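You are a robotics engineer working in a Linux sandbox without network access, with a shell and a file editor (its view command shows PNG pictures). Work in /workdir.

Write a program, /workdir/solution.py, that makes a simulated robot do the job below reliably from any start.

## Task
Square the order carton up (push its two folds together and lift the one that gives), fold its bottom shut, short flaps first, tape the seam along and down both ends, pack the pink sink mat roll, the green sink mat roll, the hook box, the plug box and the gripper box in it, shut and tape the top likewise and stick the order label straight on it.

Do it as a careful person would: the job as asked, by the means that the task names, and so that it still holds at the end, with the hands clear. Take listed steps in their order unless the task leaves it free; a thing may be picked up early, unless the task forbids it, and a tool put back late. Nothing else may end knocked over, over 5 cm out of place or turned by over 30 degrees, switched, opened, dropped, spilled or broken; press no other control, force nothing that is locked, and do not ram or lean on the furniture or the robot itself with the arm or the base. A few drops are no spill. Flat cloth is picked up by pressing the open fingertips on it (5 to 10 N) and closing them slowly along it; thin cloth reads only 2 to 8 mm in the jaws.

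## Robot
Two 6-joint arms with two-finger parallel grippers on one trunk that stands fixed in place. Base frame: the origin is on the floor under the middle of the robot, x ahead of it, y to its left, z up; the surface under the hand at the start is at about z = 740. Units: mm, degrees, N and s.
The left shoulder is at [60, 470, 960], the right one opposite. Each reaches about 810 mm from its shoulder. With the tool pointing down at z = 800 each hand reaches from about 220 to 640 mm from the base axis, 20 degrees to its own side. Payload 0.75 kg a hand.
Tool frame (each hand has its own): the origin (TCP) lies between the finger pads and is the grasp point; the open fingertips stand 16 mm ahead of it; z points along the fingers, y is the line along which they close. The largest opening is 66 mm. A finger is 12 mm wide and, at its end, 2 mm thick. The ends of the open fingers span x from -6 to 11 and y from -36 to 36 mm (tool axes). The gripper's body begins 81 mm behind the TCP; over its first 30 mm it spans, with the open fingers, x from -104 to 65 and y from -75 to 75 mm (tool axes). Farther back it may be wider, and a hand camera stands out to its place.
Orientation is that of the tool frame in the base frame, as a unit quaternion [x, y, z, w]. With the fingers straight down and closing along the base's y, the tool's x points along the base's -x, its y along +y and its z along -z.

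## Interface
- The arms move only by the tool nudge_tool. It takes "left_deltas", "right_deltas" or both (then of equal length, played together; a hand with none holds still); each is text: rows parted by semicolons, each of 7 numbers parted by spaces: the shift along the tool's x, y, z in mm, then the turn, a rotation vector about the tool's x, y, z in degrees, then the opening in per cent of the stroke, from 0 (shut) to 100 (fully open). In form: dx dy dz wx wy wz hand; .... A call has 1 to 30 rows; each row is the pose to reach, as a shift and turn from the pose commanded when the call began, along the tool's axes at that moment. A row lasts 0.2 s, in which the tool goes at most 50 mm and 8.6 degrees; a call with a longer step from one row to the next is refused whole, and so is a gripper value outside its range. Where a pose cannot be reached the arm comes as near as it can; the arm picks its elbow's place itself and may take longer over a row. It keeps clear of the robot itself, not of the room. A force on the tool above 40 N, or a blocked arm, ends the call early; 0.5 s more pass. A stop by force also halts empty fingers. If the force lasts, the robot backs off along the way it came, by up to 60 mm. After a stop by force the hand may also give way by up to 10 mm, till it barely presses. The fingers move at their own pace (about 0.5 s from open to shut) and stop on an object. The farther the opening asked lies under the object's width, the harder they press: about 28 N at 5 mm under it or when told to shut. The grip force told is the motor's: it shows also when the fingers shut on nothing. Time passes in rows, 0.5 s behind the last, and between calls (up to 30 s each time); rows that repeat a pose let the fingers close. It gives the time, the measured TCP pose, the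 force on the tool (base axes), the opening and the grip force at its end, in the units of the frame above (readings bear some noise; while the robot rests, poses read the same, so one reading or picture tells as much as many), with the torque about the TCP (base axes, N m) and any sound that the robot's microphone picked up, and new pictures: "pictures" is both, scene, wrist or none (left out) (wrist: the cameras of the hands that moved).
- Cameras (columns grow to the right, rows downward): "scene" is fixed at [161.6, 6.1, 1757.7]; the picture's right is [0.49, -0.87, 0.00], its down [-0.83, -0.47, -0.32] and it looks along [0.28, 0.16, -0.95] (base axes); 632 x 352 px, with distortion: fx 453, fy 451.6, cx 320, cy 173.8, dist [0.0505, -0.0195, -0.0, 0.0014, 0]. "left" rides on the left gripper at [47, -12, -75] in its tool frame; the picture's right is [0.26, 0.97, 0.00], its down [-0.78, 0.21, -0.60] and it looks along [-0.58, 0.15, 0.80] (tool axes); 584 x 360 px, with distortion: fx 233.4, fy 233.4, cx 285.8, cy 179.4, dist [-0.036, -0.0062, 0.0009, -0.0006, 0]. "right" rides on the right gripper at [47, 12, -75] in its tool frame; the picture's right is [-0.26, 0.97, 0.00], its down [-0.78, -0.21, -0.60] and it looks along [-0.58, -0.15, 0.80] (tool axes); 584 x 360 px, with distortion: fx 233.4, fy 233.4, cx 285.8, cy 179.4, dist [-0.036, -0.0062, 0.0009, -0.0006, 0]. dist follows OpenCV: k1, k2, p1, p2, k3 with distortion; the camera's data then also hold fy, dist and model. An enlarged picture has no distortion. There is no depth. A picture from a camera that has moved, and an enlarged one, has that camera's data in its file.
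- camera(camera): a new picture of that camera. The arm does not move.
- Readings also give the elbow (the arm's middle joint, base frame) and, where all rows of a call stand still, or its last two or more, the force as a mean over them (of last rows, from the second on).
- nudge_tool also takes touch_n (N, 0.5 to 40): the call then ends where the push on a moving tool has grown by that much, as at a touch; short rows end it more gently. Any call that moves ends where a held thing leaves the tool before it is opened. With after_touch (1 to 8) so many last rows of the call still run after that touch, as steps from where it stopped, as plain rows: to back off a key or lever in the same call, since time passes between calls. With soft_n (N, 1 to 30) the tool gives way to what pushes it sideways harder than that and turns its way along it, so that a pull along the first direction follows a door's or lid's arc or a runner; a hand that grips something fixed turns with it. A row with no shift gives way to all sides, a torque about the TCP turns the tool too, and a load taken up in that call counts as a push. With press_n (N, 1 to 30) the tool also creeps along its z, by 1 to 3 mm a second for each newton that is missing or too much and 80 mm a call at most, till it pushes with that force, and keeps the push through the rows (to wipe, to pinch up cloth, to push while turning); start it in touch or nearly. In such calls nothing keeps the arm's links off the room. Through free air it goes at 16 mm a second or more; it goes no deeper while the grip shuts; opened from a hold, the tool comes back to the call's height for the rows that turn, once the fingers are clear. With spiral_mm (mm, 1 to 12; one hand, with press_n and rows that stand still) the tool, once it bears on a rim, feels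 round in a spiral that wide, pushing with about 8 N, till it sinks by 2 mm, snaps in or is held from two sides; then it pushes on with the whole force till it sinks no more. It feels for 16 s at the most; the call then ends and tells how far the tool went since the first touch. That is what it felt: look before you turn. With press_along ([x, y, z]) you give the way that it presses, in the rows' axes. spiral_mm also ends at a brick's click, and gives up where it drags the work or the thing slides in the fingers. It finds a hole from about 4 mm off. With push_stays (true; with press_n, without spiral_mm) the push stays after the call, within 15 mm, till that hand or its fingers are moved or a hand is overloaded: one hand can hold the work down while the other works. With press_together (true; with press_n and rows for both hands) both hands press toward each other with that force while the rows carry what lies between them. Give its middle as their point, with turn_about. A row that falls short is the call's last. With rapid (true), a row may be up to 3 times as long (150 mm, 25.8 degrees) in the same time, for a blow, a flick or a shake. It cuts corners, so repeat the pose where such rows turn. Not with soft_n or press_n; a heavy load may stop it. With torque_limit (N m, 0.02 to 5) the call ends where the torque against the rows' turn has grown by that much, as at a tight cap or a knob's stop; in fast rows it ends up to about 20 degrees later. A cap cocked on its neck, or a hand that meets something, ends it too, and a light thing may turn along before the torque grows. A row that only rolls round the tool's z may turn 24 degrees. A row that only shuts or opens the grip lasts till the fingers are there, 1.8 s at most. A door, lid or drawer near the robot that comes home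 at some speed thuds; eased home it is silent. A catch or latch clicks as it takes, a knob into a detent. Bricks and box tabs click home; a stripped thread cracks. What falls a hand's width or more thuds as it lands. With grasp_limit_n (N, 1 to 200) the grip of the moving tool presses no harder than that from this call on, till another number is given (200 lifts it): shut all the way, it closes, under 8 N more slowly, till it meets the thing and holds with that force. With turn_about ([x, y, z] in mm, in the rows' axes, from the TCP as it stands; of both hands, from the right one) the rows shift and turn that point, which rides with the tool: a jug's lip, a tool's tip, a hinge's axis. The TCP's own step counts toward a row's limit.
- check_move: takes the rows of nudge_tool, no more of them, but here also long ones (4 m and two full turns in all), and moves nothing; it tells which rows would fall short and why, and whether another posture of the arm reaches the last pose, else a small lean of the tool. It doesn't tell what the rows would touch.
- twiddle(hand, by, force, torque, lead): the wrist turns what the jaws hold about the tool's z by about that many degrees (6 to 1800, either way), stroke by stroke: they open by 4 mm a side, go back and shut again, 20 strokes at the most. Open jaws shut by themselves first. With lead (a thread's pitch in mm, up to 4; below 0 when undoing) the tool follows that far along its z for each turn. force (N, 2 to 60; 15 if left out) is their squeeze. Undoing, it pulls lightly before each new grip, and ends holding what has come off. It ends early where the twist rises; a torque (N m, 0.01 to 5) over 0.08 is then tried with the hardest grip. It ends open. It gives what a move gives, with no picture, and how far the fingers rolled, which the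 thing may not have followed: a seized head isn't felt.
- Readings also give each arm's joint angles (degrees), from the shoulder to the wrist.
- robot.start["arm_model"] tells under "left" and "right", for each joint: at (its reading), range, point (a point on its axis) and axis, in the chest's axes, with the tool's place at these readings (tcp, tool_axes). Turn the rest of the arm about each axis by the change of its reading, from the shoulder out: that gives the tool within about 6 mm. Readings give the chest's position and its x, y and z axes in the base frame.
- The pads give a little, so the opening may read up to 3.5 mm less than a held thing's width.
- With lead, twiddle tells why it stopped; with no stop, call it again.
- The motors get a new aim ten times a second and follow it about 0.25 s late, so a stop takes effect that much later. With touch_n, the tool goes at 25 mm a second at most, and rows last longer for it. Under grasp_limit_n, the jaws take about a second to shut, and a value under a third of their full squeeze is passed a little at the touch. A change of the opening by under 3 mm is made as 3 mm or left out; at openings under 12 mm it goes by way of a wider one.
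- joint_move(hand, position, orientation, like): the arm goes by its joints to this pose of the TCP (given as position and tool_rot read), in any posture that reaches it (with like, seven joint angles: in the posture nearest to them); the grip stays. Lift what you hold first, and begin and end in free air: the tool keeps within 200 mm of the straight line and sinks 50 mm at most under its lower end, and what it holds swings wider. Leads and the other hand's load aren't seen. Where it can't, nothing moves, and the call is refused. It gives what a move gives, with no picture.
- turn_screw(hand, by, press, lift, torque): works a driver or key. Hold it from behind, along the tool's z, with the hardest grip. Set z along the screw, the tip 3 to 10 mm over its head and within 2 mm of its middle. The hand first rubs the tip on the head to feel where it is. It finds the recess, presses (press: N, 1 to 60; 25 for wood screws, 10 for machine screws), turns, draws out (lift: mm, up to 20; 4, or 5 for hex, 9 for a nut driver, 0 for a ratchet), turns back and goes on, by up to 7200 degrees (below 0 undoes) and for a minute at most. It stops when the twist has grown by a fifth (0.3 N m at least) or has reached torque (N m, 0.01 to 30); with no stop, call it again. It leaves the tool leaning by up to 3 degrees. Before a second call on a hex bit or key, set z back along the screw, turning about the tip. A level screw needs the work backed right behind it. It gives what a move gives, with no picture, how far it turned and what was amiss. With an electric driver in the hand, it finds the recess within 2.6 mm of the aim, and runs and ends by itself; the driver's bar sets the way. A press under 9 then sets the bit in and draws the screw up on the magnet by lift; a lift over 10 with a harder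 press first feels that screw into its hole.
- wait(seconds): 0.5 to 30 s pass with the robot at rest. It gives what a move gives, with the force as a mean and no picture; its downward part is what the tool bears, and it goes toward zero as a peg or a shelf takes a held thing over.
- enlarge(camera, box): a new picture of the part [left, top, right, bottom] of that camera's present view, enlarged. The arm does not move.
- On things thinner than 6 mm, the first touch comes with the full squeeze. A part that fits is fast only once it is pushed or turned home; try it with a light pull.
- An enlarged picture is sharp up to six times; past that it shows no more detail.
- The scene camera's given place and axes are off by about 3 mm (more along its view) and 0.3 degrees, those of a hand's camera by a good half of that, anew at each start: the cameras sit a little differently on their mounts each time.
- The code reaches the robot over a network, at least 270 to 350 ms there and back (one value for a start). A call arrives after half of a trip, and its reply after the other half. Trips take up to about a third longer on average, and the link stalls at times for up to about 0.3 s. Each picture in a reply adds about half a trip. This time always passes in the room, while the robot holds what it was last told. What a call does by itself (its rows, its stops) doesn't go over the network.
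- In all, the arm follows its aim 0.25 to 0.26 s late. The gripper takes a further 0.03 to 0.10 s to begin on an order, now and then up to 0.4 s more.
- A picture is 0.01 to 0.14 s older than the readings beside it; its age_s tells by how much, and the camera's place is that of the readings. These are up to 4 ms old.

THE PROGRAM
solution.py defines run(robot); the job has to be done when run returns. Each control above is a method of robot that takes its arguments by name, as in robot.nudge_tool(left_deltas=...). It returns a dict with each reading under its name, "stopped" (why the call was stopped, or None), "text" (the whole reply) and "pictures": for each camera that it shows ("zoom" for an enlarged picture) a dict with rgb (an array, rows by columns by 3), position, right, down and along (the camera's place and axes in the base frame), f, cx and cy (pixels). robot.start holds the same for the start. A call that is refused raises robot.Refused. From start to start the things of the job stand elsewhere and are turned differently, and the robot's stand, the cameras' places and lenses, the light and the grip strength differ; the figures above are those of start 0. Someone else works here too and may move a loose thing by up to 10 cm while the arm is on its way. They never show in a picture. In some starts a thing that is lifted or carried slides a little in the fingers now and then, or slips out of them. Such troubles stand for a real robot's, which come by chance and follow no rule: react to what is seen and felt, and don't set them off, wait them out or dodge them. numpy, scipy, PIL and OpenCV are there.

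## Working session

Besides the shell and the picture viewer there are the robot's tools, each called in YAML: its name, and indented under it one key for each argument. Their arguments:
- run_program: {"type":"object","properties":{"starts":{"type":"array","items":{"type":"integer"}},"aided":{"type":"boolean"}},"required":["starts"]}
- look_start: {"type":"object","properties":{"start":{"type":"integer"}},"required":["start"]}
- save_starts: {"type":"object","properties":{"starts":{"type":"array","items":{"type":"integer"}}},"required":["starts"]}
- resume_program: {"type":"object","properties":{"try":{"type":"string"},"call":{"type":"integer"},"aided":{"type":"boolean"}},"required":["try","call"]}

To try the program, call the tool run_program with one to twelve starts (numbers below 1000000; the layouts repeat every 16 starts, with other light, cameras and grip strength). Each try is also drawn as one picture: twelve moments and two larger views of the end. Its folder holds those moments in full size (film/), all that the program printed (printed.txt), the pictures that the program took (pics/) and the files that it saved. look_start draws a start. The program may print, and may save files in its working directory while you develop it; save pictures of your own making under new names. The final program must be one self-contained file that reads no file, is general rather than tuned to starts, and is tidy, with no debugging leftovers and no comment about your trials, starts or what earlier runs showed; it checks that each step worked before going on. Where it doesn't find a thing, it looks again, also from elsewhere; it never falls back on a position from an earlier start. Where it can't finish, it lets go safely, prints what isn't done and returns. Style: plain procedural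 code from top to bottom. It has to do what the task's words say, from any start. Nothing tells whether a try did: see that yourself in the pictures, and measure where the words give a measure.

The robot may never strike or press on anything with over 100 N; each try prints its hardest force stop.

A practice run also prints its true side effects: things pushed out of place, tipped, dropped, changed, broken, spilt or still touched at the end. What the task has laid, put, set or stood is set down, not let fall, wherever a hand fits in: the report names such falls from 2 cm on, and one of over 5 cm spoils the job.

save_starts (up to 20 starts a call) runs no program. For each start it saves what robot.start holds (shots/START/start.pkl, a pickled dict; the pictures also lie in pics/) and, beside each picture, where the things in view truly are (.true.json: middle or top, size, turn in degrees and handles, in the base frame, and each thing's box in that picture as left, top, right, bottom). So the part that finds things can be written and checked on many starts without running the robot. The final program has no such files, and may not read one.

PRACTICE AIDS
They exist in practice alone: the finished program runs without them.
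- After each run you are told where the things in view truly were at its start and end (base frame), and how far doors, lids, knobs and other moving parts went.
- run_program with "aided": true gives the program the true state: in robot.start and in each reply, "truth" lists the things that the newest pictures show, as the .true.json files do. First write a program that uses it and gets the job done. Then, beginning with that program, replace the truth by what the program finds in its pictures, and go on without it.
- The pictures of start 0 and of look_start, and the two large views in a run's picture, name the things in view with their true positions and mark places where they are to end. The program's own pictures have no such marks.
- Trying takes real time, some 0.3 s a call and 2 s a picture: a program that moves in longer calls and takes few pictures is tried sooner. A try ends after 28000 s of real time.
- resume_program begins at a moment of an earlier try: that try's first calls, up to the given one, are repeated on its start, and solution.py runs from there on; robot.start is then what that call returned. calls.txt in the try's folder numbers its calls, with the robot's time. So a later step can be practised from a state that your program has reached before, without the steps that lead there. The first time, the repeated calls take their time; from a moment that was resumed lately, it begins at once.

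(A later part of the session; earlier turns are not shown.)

View /workdir/pics/m.png

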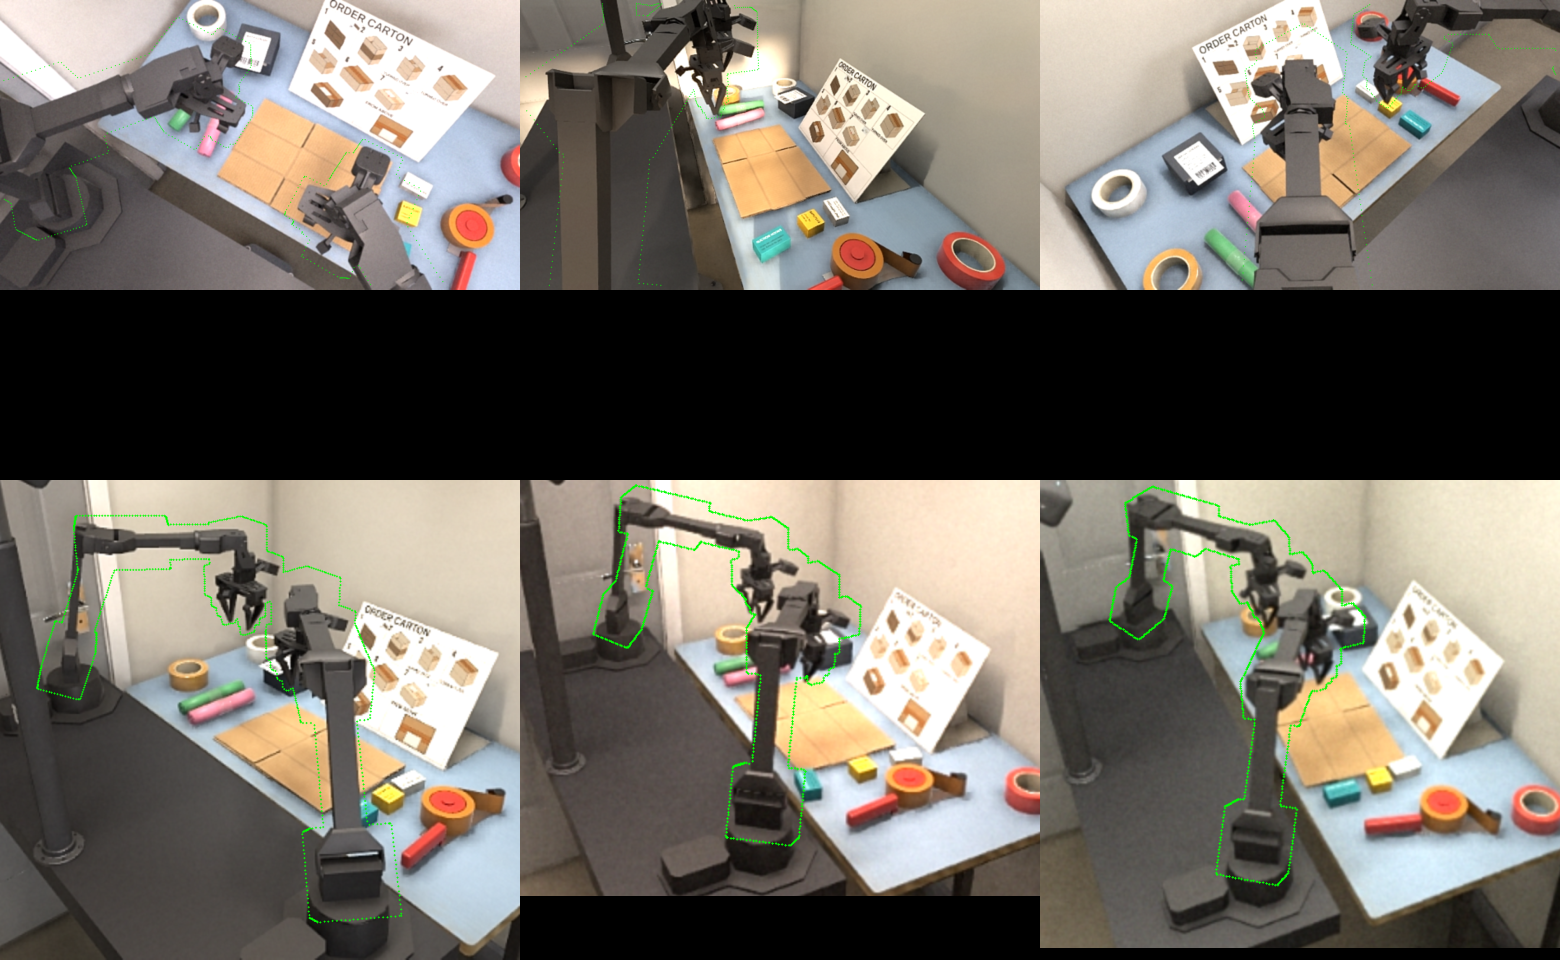

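```bash
cd /workdir && cat dev/parts 2>/dev/null; ls dev; wc -l dev/{core,see,carton,calib,things,open_up,close,tape,pack,label,main,aid,full}.py; cat c.sh
```

```text
core see carton calib things open_up close tape pack label main
aid.py
base0.py
cal1.py
cal2.py
cal3.py
cal4.py
cal5.py
calib.py
carton.py
close.py
core.py
design.py
dry.py
e1.py
e10.py
e11.py
e12.py
e13.py
e14.py
e15.py
e16.py
e17.py
e18.py
e19.py
e2.py
e20.py
e21.py
e22.py
e23.py
e24.py
e25.py
e26.py
e27.py
e28.py
e29.py
e3.py
e30.py
e31.py
e32.py
e33.py
e34.py
e35.py
e36.py
e37.py
e38.py
e39.py
e4.py
e40.py
e41.py
e42.py
e43.py
e44.py
e45.py
e5.py
e6.py
e7.py
e8.py
e9.py
f1.py
fit1.py
fit2.py
fit3.py
flap.py
full.py
gun.py
kin.py
label.py
lib.py
main.py
model.py
off.py
open_up.py
ortho.py
pack.py
parts
pnp.py
see.py
shut.py
tape.py
tape_near.py
tape_old.py
things.py
v1.py
v2.py
v3.py
v4.py
v5.py
v6.py
v7.py
walls.py
  321 dev/core.py
  221 dev/see.py
   80 dev/carton.py
   80 dev/calib.py
  107 dev/things.py
  207 dev/open_up.py
  167 dev/close.py
  365 dev/tape.py
  164 dev/pack.py
   99 dev/label.py
   37 dev/main.py
   82 dev/aid.py
    3 dev/full.py
 1933 total
#!/bin/bash
cd /workdir; cat $(for f in $(cat dev/parts) aid $1; do echo dev/$f.py; done) > solution.py
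if [ -n "$2" ]; then python3 - $2 $3 >> solution.py <<'P'
import sys,glob,pickle,base64,zlib
D=glob.glob(f'runs/{sys.argv[1]}*')[0]
f=glob.glob(f'{D}/**/ck_{sys.argv[2]}.pkl',recursive=True)[0]
b=open(f,'rb').read(); t=pickle.loads(b)['time']
c=min((abs(float(l.split()[1])-t),int(l.split()[0])) for l in open(D+'/calls.txt') if 'wait' in l)
print('CK=%r'%base64.b64encode(zlib.compress(b)).decode())
print(D,'call',c[1],file=sys.stderr)
P
fi
```

```bash
cd /workdir && cat dev/core.py dev/see.py
```

```text
import re

import cv2
import numpy as np
from scipy.spatial.transform import Rotation

X, Y, Z = np.eye(3)
HANDS = ('left', 'right')
SIDE = {'left': 1, 'right': -1}
S = {}  # the robot, its latest reply, what each hand was told and what is known of the carton


class Trouble(Exception):
    """A step did not work."""


def require(condition, trouble):
    if not condition:
        raise Trouble(trouble)


# ---------------------------------------------------------------- geometry

def A(*v):
    return np.array(v[0] if len(v) == 1 else v, float)


def norm(v):
    return float(np.linalg.norm(v))


def unit(v):
    return A(v) / norm(v)


def sin(deg):
    return np.sin(np.radians(deg))


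def cos(deg):
    return np.cos(np.radians(deg))


def spin(vector):
    return Rotation.from_rotvec(np.radians(vector)).as_matrix()


def turn(axis, deg):
    return spin(unit(axis) * deg)


def rotvec(R):
    return np.degrees(Rotation.from_matrix(R).as_rotvec())


def frame(z, x):
    """Tool axes with the fingers along z and the camera side towards x."""
    z = unit(z)
    x = unit(A(x) - (A(x) @ z) * z)
    return np.column_stack([x, np.cross(z, x), z])


def between(a, b, t):
    return a[0] + (b[0] - a[0]) * t, a[1] @ spin(rotvec(a[1].T @ b[1]) * t)


def apart(a, b):
    """Shift and turn from pose b to pose a, in base axes."""
    return np.r_[a[0] - b[0], rotvec(a[1] @ b[1].T)]


def shifted(p, d):
    return p[0] + d[:3], spin(d[3:]) @ p[1]


def wrap(deg, period=360):
    return (deg + period / 2) % period - period / 2


def limited(v, most):
    return v * min(1, most / max(norm(v), 1e-9))


# ---------------------------------------------------------------- the arms

# Degrees of sag per metre of lever (elbow, wrist, TCP) and of friction, for each joint.
SAG = A([[0, 0, 0], [3.0, -1.0, 1.0], [0, 3.7, 0.2], [0, 0, 1.5], [0, 0, 2.0], [0, 0, 0]])
SAG_AT_REST = A(0, -0.7, 0.6, 0, 0, 0)
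FRICTION = A(0.27, 0.58, 0.52, 0.28, 0.19, 0.37)
YIELD = A(1.1, 0.24, 0.33, 0.75, 1.5, 5.0)  # degrees per N m
UPPER_ARM, FOREARM, WRIST = 305.9, 300.0, 199.7


def reach(hand, p, R):
    """How far the wrist stands from the shoulder."""
    return norm(p - WRIST * R[:, 2] - S['shoulder'][hand])


def arm(hand, p, R):
    """Joint angles, joint axes and points on these axes for a tool pose."""
    shoulder, wrist = S['shoulder'][hand], p - WRIST * R[:, 2]
    v = wrist - shoulder
    d = min(norm(v), UPPER_ARM + FOREARM - 1)
    waist = np.arctan2(v[1], v[0])
    out, side = A(np.cos(waist), np.sin(waist), 0), A(-np.sin(waist), np.cos(waist), 0)
    upper = np.arctan2(v @ out, v[2]) - np.arccos((UPPER_ARM ** 2 + d * d - FOREARM ** 2) / (2 * UPPER_ARM * d))
    elbow = shoulder + UPPER_ARM * (np.sin(upper) * out + np.cos(upper) * Z)
    fore = unit(wrist - elbow)
    F = np.column_stack([np.cross(side, fore), side, fore])
    M = F.T @ R
    roll, pitch = np.arctan2(M[1, 2], M[0, 2]), np.arccos(np.clip(M[2, 2], -1, 1))
    q = np.degrees([waist, upper, np.arctan2(fore @ out, fore[2]) - upper, roll, pitch, np.arctan2(M[2, 1], -M[2, 0])])
    axes = A(Z, side, side, fore, F @ A(-np.sin(roll), np.cos(roll), 0), R[:, 2])
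    return q, axes, A(shoulder, shoulder, elbow, wrist, wrist, wrist)


def tool_at(hand, q):
    upper = turn(Z, q[0]) @ turn(Y, q[1])
    fore = upper @ turn(Y, q[2])
    R = fore @ turn(Z, q[3]) @ turn(Y, q[4]) @ turn(Z, q[5])
    return S['shoulder'][hand] + UPPER_ARM * upper[:, 2] + FOREARM * fore[:, 2] + WRIST * R[:, 2], R


def sway(hand, p, R):
    """The tool's shift and turn for one degree of each joint."""
    _, axes, points = arm(hand, p, R)
    return np.vstack([np.radians(np.cross(axes, p - points)).T, axes.T])


def lead(hand, p, R, heading):
    """How far the command has to lie off a pose to make up for sag, friction, joint errors and loads."""
    _, axes, points = arm(hand, p, R)
    levers = A([[np.cross(m - o, Z) @ a for m in (points[2], points[3], p)] for a, o in zip(axes, points)])
    dq = (SAG * levers).sum(1) / 1000 + SAG_AT_REST + FRICTION * heading - S['errors'][hand][:6]
    for push, point in S['loads'][hand].values():
        dq -= YIELD * (np.cross(p + R @ point - points, push) * axes).sum(1) / 1000
    return sway(hand, p, R) @ dq


def reading(hand):
    return A(S['reply'][hand + '_position']), Rotation.from_quat(S['reply'][hand + '_tool_rot']).as_matrix()


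def pose(hand):
    """Where the tool truly is."""
    read = reading(hand)
    return shifted(read, sway(hand, *read) @ S['errors'][hand][:6])


def force(hand):
    return A(S['reply'][hand + '_force'])


def width(hand):
    return S['reply'][hand + '_gripper_width']


def at(hand, *opening):
    return (*S['aim'][hand], *opening)


def miss(hand):
    return pose(hand)[0] - S['aim'][hand][0]


def begin(robot):
    S.update({'robot': robot, 'reply': robot.start, 'heard': [], 'upright': False, 'gun drift': np.zeros(3)})
    S['shoulder'] = {h: A(robot.start['chest position']) + A(robot.start['arm_model'][h]['point'][1]) for h in HANDS}
    S['errors'] = {'scene': np.zeros(6), 'left': np.zeros(12), 'right': np.zeros(12)}
    S['lens'] = robot.start['pictures']['scene']
    S['aim'] = {h: pose(h) for h in HANDS}
    S['told'] = {h: reading(h) for h in HANDS}
    S['opening'] = {h: 100 for h in HANDS}
    S['loads'] = {h: {} for h in HANDS}
    for key in ('heading', 'trim', 'push'):
        S[key] = {h: np.zeros(6) for h in HANDS}


def reachable(hand, p, R, near):
    """Joint angles for the pose, on from the ones given, that keep clear of the joints' stops."""
    q = near + wrap(arm(hand, p, R)[0] - near)
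    return np.clip(q, (-170, -100, 12, -166, 0, -170), (170, 68.5, 174, 166, 123, 170))


def strain(hand, p, R):
    """A measure of how awkward a pose is for the arm."""
    q = arm(hand, p, R)[0]
    over = A(q[1] - 64, abs(q[3]) - 70, 25 - q[4], abs(q[5]) - 155, reach(hand, p, R) - 580)
    return np.maximum(over, 0).sum() + abs(q[5]) / 40


def curve(hand, a, b):
    """The way from pose a to pose b; the wrist rolls the long way round where its stop is in the way."""
    rolls = np.unwrap([arm(hand, *between(a, b, t))[0][5] for t in np.linspace(0, 1, 9)], period=360)
    extra = wrap(rolls[-1]) - rolls[-1]
    return lambda t: (between(a, b, t)[0], between(a, b, t)[1] @ turn(Z, extra * t))


def path_rows(ways, step, deg):
    """Cut the hands' ways into rows; all hands pass their waypoints together."""
    rows = {h: [] for h in ways}
    last, opening = {h: S['aim'][h] for h in ways}, dict(S['opening'])
    for k in range(max(map(len, ways.values()))):
        goal = {h: way[min(k, len(way) - 1)] for h, way in ways.items()}
        curves = {h: curve(h, last[h], goal[h]) for h in ways}
        gaps = [10 * apart(c(0.1), c(0)) for c in curves.values()]
        count = int(max(1, *[np.ceil(max(norm(g[:3]) / step, norm(g[3:]) / deg) - 1e-6) for g in gaps]))
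        for h in ways:
            opening[h] = goal[h][2] if len(goal[h]) > 2 else opening[h]
            rows[h] += [(*curves[h]((i + 1) / count), opening[h]) for i in range(count)]
        last = goal
    return rows


def send(rows, options):
    """Send commanded poses, 30 rows a call. Tells why the arms stopped, if they did."""
    fine = {h: [] for h in rows}
    last = {h: S['told'][h] for h in rows}
    for k in range(len(next(iter(rows.values())))):
        gaps = [apart(rows[h][k], last[h]) for h in rows]
        count = int(max(1, *[np.ceil(max(norm(g[:3]) / 48, norm(g[3:]) / 8.4)) for g in gaps]))
        for h in rows:
            fine[h] += [(*between(last[h], rows[h][k], (i + 1) / count), rows[h][k][2]) for i in range(count)]
            last[h] = rows[h][k]
    for first in range(0, len(next(iter(fine.values()))), 30):
        call = dict(options)
        for h in rows:
            p0, R0 = S['told'][h]
            part = fine[h][first:first + 30]
            call[h + '_deltas'] = ';'.join(' '.join('%.3f' % v for v in (*(R0.T @ (p - p0)), *rotvec(R0.T @ R), g))
                                           for p, R, g in part)
            S['told'][h], S['opening'][h] = part[-1][:2], part[-1][2]
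        S['reply'] = S['robot'].nudge_tool(**call)
        S['heard'] += re.findall(r'\b(rip|snap|thud)\b', S['reply']['text'])
        if S['reply']['stopped'] or 'out of reach' in S['reply']['text']:
            return S['reply']['stopped'] or 'out of reach'
    return None


def move(step=30, deg=7, hold=0, give=None, fix=0, free=None, options={}, **ways):
    """Take the hands through their waypoints (position, axes[, opening]).

    In free air (give=None) the error left at the end trims the following commands, and is
    corrected up to `fix` times. In touch, at most `give` mm of it are added as a push.
    """
    rows, told = path_rows(ways, step, deg), {h: [] for h in ways}
    for h in ways:
        if give is None:
            S['push'][h] = np.zeros(6)
        before, joints = arm(h, *pose(h))[0], arm(h, *S['told'][h])[0]
        for p, R, g in rows[h]:
            if reach(h, p, R) > 594:
                print('REACH', h, round(reach(h, p, R)))
            q = arm(h, p, R)[0]
            S['heading'][h] = np.clip(S['heading'][h] + wrap(q - before) / 0.15, -1, 1)
            before = q
            command = shifted((p, R), lead(h, p, R, S['heading'][h]) + S['trim'][h] + S['push'][h])
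            joints = reachable(h, *command, joints)
            told[h].append((*tool_at(h, joints), g))
        told[h] += told[h][-1:] * hold
        S['aim'][h] = rows[h][-1][:2]
    stopped = send(told, options)
    for h in ways:
        error = apart(S['aim'][h], pose(h))
        if stopped:
            print('STOP', stopped)
            S['aim'][h], S['told'][h] = pose(h), reading(h)
            if not S['reply']['stopped']:
                S['told'][h] = shifted(pose(h), lead(h, *pose(h), S['heading'][h]))
            S['push'][h], S['trim'][h] = np.zeros(6), np.zeros(6)
        elif give is None:
            if norm(error[:3]) > 15:
                print('MISS', h, np.round(error), np.round(force(h)), S['reply']['text'][:200])
            S['trim'][h] = S['trim'][h] + np.r_[limited(error[:3], 8), limited(error[3:], 2)]
        else:
            if free is not None:
                error[:3] -= (error[:3] @ free) * free
            push = S['push'][h] + error
            S['push'][h] = np.r_[limited(push[:3], give), limited(push[3:], give / 8)]
    off = [h for h in ways if norm(miss(h)) > 2]
    if fix and off and not stopped:
        return move(give=give, fix=fix - 1, free=free, **{h: [at(h)] for h in off})
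    return not stopped


def go(hand, *way, **how):
    return move(**{hand: way}, **how)


def swing(hand, goal):
    """Waypoints to a pose along which all joints turn evenly, but the tool does not dip."""
    a, b = arm(hand, *S['aim'][hand])[0], arm(hand, *goal[:2])[0]
    count = int(norm(b - a) // 7) + 2
    way = [(*tool_at(hand, q), *goal[2:]) for q in np.linspace(a, b, count)]
    return [up(w, max(0, z - w[0][2])) for w, z in zip(way, np.linspace(way[0][0][2], way[-1][0][2], count))][1:]


def grip(hand, opening, **options):
    send({hand: [(*S['told'][hand], opening)] * 2}, options)


def bear(hand, push=(0, 0, 0), point=(0, 0, 0)):
    """Have the following moves stand up to this force on the tool."""
    S['loads'][hand]['touch'] = A(push), A(point)


def wait(seconds):
    S['reply'] = S['robot'].wait(seconds=seconds)


def up(w, dz):
    return (w[0] + dz * Z, *w[1:])


def back(w, d):
    return (w[0] - d * w[1][:, 2], *w[1:])


def tip(point, R, *opening):
    """The pose that has the middle between the fingertips at this point."""
    return (A(point) - 16 * R[:, 2], R, *opening)


# ---------------------------------------------------------------- seeing

def project(cam, points):
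    d = A(points) - cam['position']
    depth = np.maximum(d @ cam['along'], 1)
    x, y = d @ cam['right'] / depth, d @ cam['down'] / depth
    k1, k2, p1, p2, k3 = cam.get('dist', [0] * 5)
    r2 = np.minimum(x * x + y * y, 4)
    s = 1 + r2 * (k1 + r2 * (k2 + r2 * k3))
    x, y = x * s + 2 * p1 * x * y + p2 * (r2 + 2 * x * x), y * s + p1 * (r2 + 2 * y * y) + 2 * p2 * x * y
    return np.stack([cam['cx'] + cam['f'] * x, cam['cy'] + cam.get('fy', cam['f']) * y], -1)


def rays(cam, pixels):
    K = A([[cam['f'], 0, cam['cx']], [0, cam.get('fy', cam['f']), cam['cy']], [0, 0, 1]])
    xy = cv2.undistortPoints(A(pixels).reshape(-1, 1, 2), K, A(cam.get('dist', [0] * 5))).reshape(-1, 2)
    return xy[:, :1] * cam['right'] + xy[:, 1:] * cam['down'] + cam['along']


def at_height(cam, pixels, z):
    d = rays(cam, pixels)
    return cam['position'] + d * ((z - cam['position'][2]) / d[:, 2])[:, None]


def moved(cam, d, about):
    R = spin(d[3:])
    return {**cam, 'position': about + d[:3] + R @ (cam['position'] - about),
            **{k: R @ cam[k] for k in ('right', 'down', 'along')}}


def righted(cam, errors):
    """A picture with its camera's true place, given the errors of its mount and of its arm's joints."""
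    if cam['name'] == 'scene':
        return moved(cam, errors['scene'], cam['position'])
    (p, R), e = cam['tool'], errors[cam['name']]
    return moved(moved(cam, np.r_[R @ e[6:9], R @ e[9:]], cam['position']), cam['sway'] @ e[:6], p)


def solid(centre, axes, *size):
    return A(centre), axes, A(size) / 2


def arm_solids(hand, p, R, opening):
    """An arm as blocks, a little too large: they hide what lies behind them."""
    _, axes, joints = arm(hand, p, R)
    out = [solid(p + R @ A(1, side * (opening + thick - 4) / 2, z), R, wide, thick, length)
           for z, length, wide, thick in ((7, 22, 34, 14), (-15, 22, 48, 25), (-50, 48, 64, 36)) for side in (-1, 1)]
    out += [solid(p + R @ A(0, 0, -90), R, 64, 168, 40), solid(p + R @ A(-20, 0, -112), R, 190, 64, 72),
            solid(p + R @ A(0, 0, -170), R, 96, 96, 140)]
    upper, fore = (frame(b - a, axes[1]) for a, b in (joints[1:3], joints[2:4]))
    return out + [solid(joints[1], upper, 120, 100, 130), solid((joints[1] + joints[2]) / 2, upper, 56, 70, UPPER_ARM),
                  solid(joints[2] + 40 * fore[:, 2], fore, 110, 90, 200), solid(joints[3] - 80 * fore[:, 2], fore, 62, 62, 220)]


def robot_solids():
    return [block for h in HANDS for block in arm_solids(h, *pose(h), width(h))]


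def picture(name, point=None, radius=None):
    """A picture from a camera; the scene camera's may be enlarged to show that far round a point."""
    if point is None:
        cam = S['robot'].camera(camera=name)['pictures'][name]
    else:
        lens = S['lens']
        rows, columns = lens['rgb'].shape[:2]
        half = np.minimum(lens['f'] * radius / norm(point - lens['position']), rows / 2) * A(columns / rows, 1)
        middle = np.clip(project(lens, point), half, A(columns, rows) - half)
        box = np.r_[middle - half, middle + half].round().astype(int).tolist()
        cam = S['robot'].enlarge(camera=name, box=box)['pictures']['zoom']
    cam = {**cam, 'name': name, 'hiding': robot_solids(), **{k: A(cam[k]) for k in ('position', 'right', 'down', 'along')}}
    if name in HANDS:
        cam.update(tool=reading(name), sway=sway(name, *reading(name)))
    return cam


def balanced(cam):
    return {**cam, 'rgb': (cam['rgb'] * S['gains'][cam['name']]).astype(np.float32)}


def view(name, *where):
    """A picture with its camera's true place, in even colours."""
    return balanced(righted(picture(name, *where), S['errors']))


def first_hit(cam, pixels, solids):
    """For each pixel, the number of the solid that shows there, or -1."""
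    d = rays(cam, pixels)
    nearest, which = np.full(len(d), np.inf), np.full(len(d), -1)
    for k, (centre, axes, half) in enumerate(solids):
        origin, way = (cam['position'] - centre) @ axes, d @ axes + 1e-12
        a, b = (-half - origin) / way, (half - origin) / way
        enters = np.minimum(a, b).max(1)
        hit = (enters < np.maximum(a, b).min(1)) & (enters > 0) & (enters < nearest)
        nearest[hit], which[hit] = enters[hit], k
    return which


def in_picture(cam, pixels):
    return ((pixels > 4) & (pixels < A(cam['rgb'].shape[1::-1]) - 5)).all(-1)


def edge_points(solids, spacing):
    """Points along the edges: their solid's number, place and direction in its axes."""
    out = []
    for k, (_, _, half) in enumerate(solids):
        for i in np.flatnonzero(half > 3):
            count = int(max(2, 2 * half[i] // spacing))
            out += [(k, *(half * np.roll([(2 * t + 1) / count - 1, a, b], i)), *np.eye(3)[i])
                    for t in range(count) for a in (-1, 1) for b in (-1, 1)]
    out = A(out)
    return out[:, 0].astype(int), out[:, 1:4], out[:, 4:]


def placed(solids, which, local):
    centres, axes = A([s[0] for s in solids]), A([s[1] for s in solids])
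    return centres[which] + np.einsum('nij,nj->ni', axes[which], local)


def outline(cam, solids, points):
    """The edge points that lie on the outline in this picture, with their pixels and outward normals."""
    which, local, along = points
    pixels = project(cam, placed(solids, which, local))
    tangent = project(cam, placed(solids, which, local + along)) - pixels
    normal = tangent[:, ::-1] * A(1, -1) / (np.linalg.norm(tangent, axis=1, keepdims=True) + 1e-9)
    a, b = (first_hit(cam, pixels + s * normal, solids + cam['hiding']) for s in (-0.3, 0.3))
    normal[a < 0] *= -1
    good = ((a < 0) != (b < 0)) & (np.maximum(a, b) < len(solids))
    good &= in_picture(cam, pixels)
    return np.flatnonzero(good), pixels[good], normal[good]


def sample(image, pixels):
    pixels = pixels.astype(np.float32)
    return cv2.remap(image, pixels[..., 0], pixels[..., 1], cv2.INTER_LINEAR, borderMode=cv2.BORDER_REPLICATE)


def find_edges(rgb, tinted, pixels, normal, span):
    """How far along each normal the thing's colour ends, and whether it clearly does.

    Within a short span a sharp change counts too, since the floor has the colour of cardboard.
    """
    steps = np.arange(-span - 4, span + 5)
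    line = pixels[:, None] + steps[:, None] * normal[:, None]
    mask, colours = sample(tinted, line), sample(rgb, line)
    within, beyond = (mask[:, :-6] + mask[:, 1:-5]) / 2, (mask[:, 5:-1] + mask[:, 6:]) / 2
    change = np.linalg.norm(colours[:, 2:] - colours[:, :-2], axis=2)
    sharp = (span <= 5) & (within > 0.45) & (change[:, 2:-2] > 0.16 * np.linalg.norm(colours[:, 1:-5], axis=2))
    score = np.where((within - beyond > 0.45) | sharp, change[:, 2:-2], 0) * np.exp(-(steps[3:-3] / span) ** 2)
    best, rows = score[:, 1:-1].argmax(1) + 3, np.arange(len(pixels))
    before, peak, after = (change[rows, best + k] for k in (-1, 0, 1))
    shift = np.clip(0.5 * (after - before) / np.maximum(2 * peak - before - after, 1e-6), -1, 1)
    return steps[best + 1] + shift, score[rows, best - 2] > 0


def fit(model, guess, spread, tint, spans=(30, 20, 10, 5, 3), spacing=12):
    """Fit model(x) = (solids, pictures) to the outlines in the pictures.

    Gives x and, for each picture, how many outline points were found in place and how many should show.
    """
    x, spread = A(guess), A(spread)
    solids, cams = model(x)
    points = edge_points(solids, spacing)
    images = [(cam['rgb'].astype(np.float32), tint(cam['rgb']).astype(np.float32)) for cam in cams]
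    for span in spans:
        solids, cams = model(x)
        marks = []
        for cam, image in zip(cams, images):
            chosen, pixels, normal = outline(cam, solids, points)
            offset, clear = find_edges(*image, pixels, normal, span) if len(chosen) else (np.zeros(0), np.zeros(0, bool))
            marks.append((chosen[clear], (pixels + offset[:, None] * normal)[clear], normal[clear], len(chosen)))

        def gaps(x):
            solids, cams = model(x)
            P = placed(solids, *points[:2])
            return [((project(cam, P[k]) - edge) * normal).sum(1) for cam, (k, edge, normal, _) in zip(cams, marks)]

        r = np.concatenate(gaps(x))
        J = np.column_stack([(np.concatenate(gaps(x + 0.01 * d)) - r) / 0.01 for d in np.diag(spread)])
        step = np.zeros(len(x))
        for scale in np.geomspace(span, span / 5, 8):
            weight = 1 / (1 + ((r + J @ step) / scale) ** 2) ** 2 / (span / 2) ** 2
            step = -np.linalg.solve(J.T * weight @ J + np.eye(len(x)), J.T * weight @ r + (x - guess) / spread)
        x = x + step * spread
    return x, A([((abs(g) < 2).sum(), m[3]) for g, m in zip(gaps(x), marks)])


def share(found):
    """The share of an outline that a fit has found; a short outline counts for less."""
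    return found[:, 0].sum() / (found[:, 1].sum() + 20)


def tinted(hue, within, least, most=1.01, bright=0.1):
    """A test for pixels of about this hue whose saturation lies between two bounds."""
    def test(rgb):
        smooth = cv2.GaussianBlur(rgb.astype(np.float32) / 255, (0, 0), 0.6)
        h, s, v = cv2.split(cv2.cvtColor(smooth, cv2.COLOR_RGB2HSV))
        return (abs(wrap(h - hue)) <= within) & (s >= least) & (s < most) & (v > bright)
    return test


def pale(rgb):
    """Pixels that are about white: less blue than the table, and less yellow than cardboard."""
    r, g, b = cv2.split(cv2.GaussianBlur(rgb.astype(np.float32), (0, 0), 0.6))
    return (b < 1.06 * r) & (b > 0.68 * r) & (abs(2 * g - r - b) < 0.16 * g) & (g > 90)


CARDBOARD = tinted(30, 13, 0.27, 0.75)


def blobs(cam, tint, z):
    """Patches of a colour, cut at several levels of brightness, as rectangles at height z: (centre, sides, yaw)."""
    out, chosen = [], tint(cam['rgb'])
    for level in (0, 90, 130, 175):
        mask = (chosen & (cam['rgb'].max(2) > level)).astype(np.uint8)
        mask = cv2.morphologyEx(cv2.medianBlur(mask, 3), cv2.MORPH_OPEN, np.ones((3, 3)))
        for rim in cv2.findContours(mask, cv2.RETR_EXTERNAL, cv2.CHAIN_APPROX_SIMPLE)[0]:
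            centre, (a, b), yaw = cv2.minAreaRect(at_height(cam, rim, z)[:, :2].astype(np.float32))
            out.append((A(centre), A(max(a, b), min(a, b)), wrap(yaw + 90 * (a < b), 180)))
    return out
```

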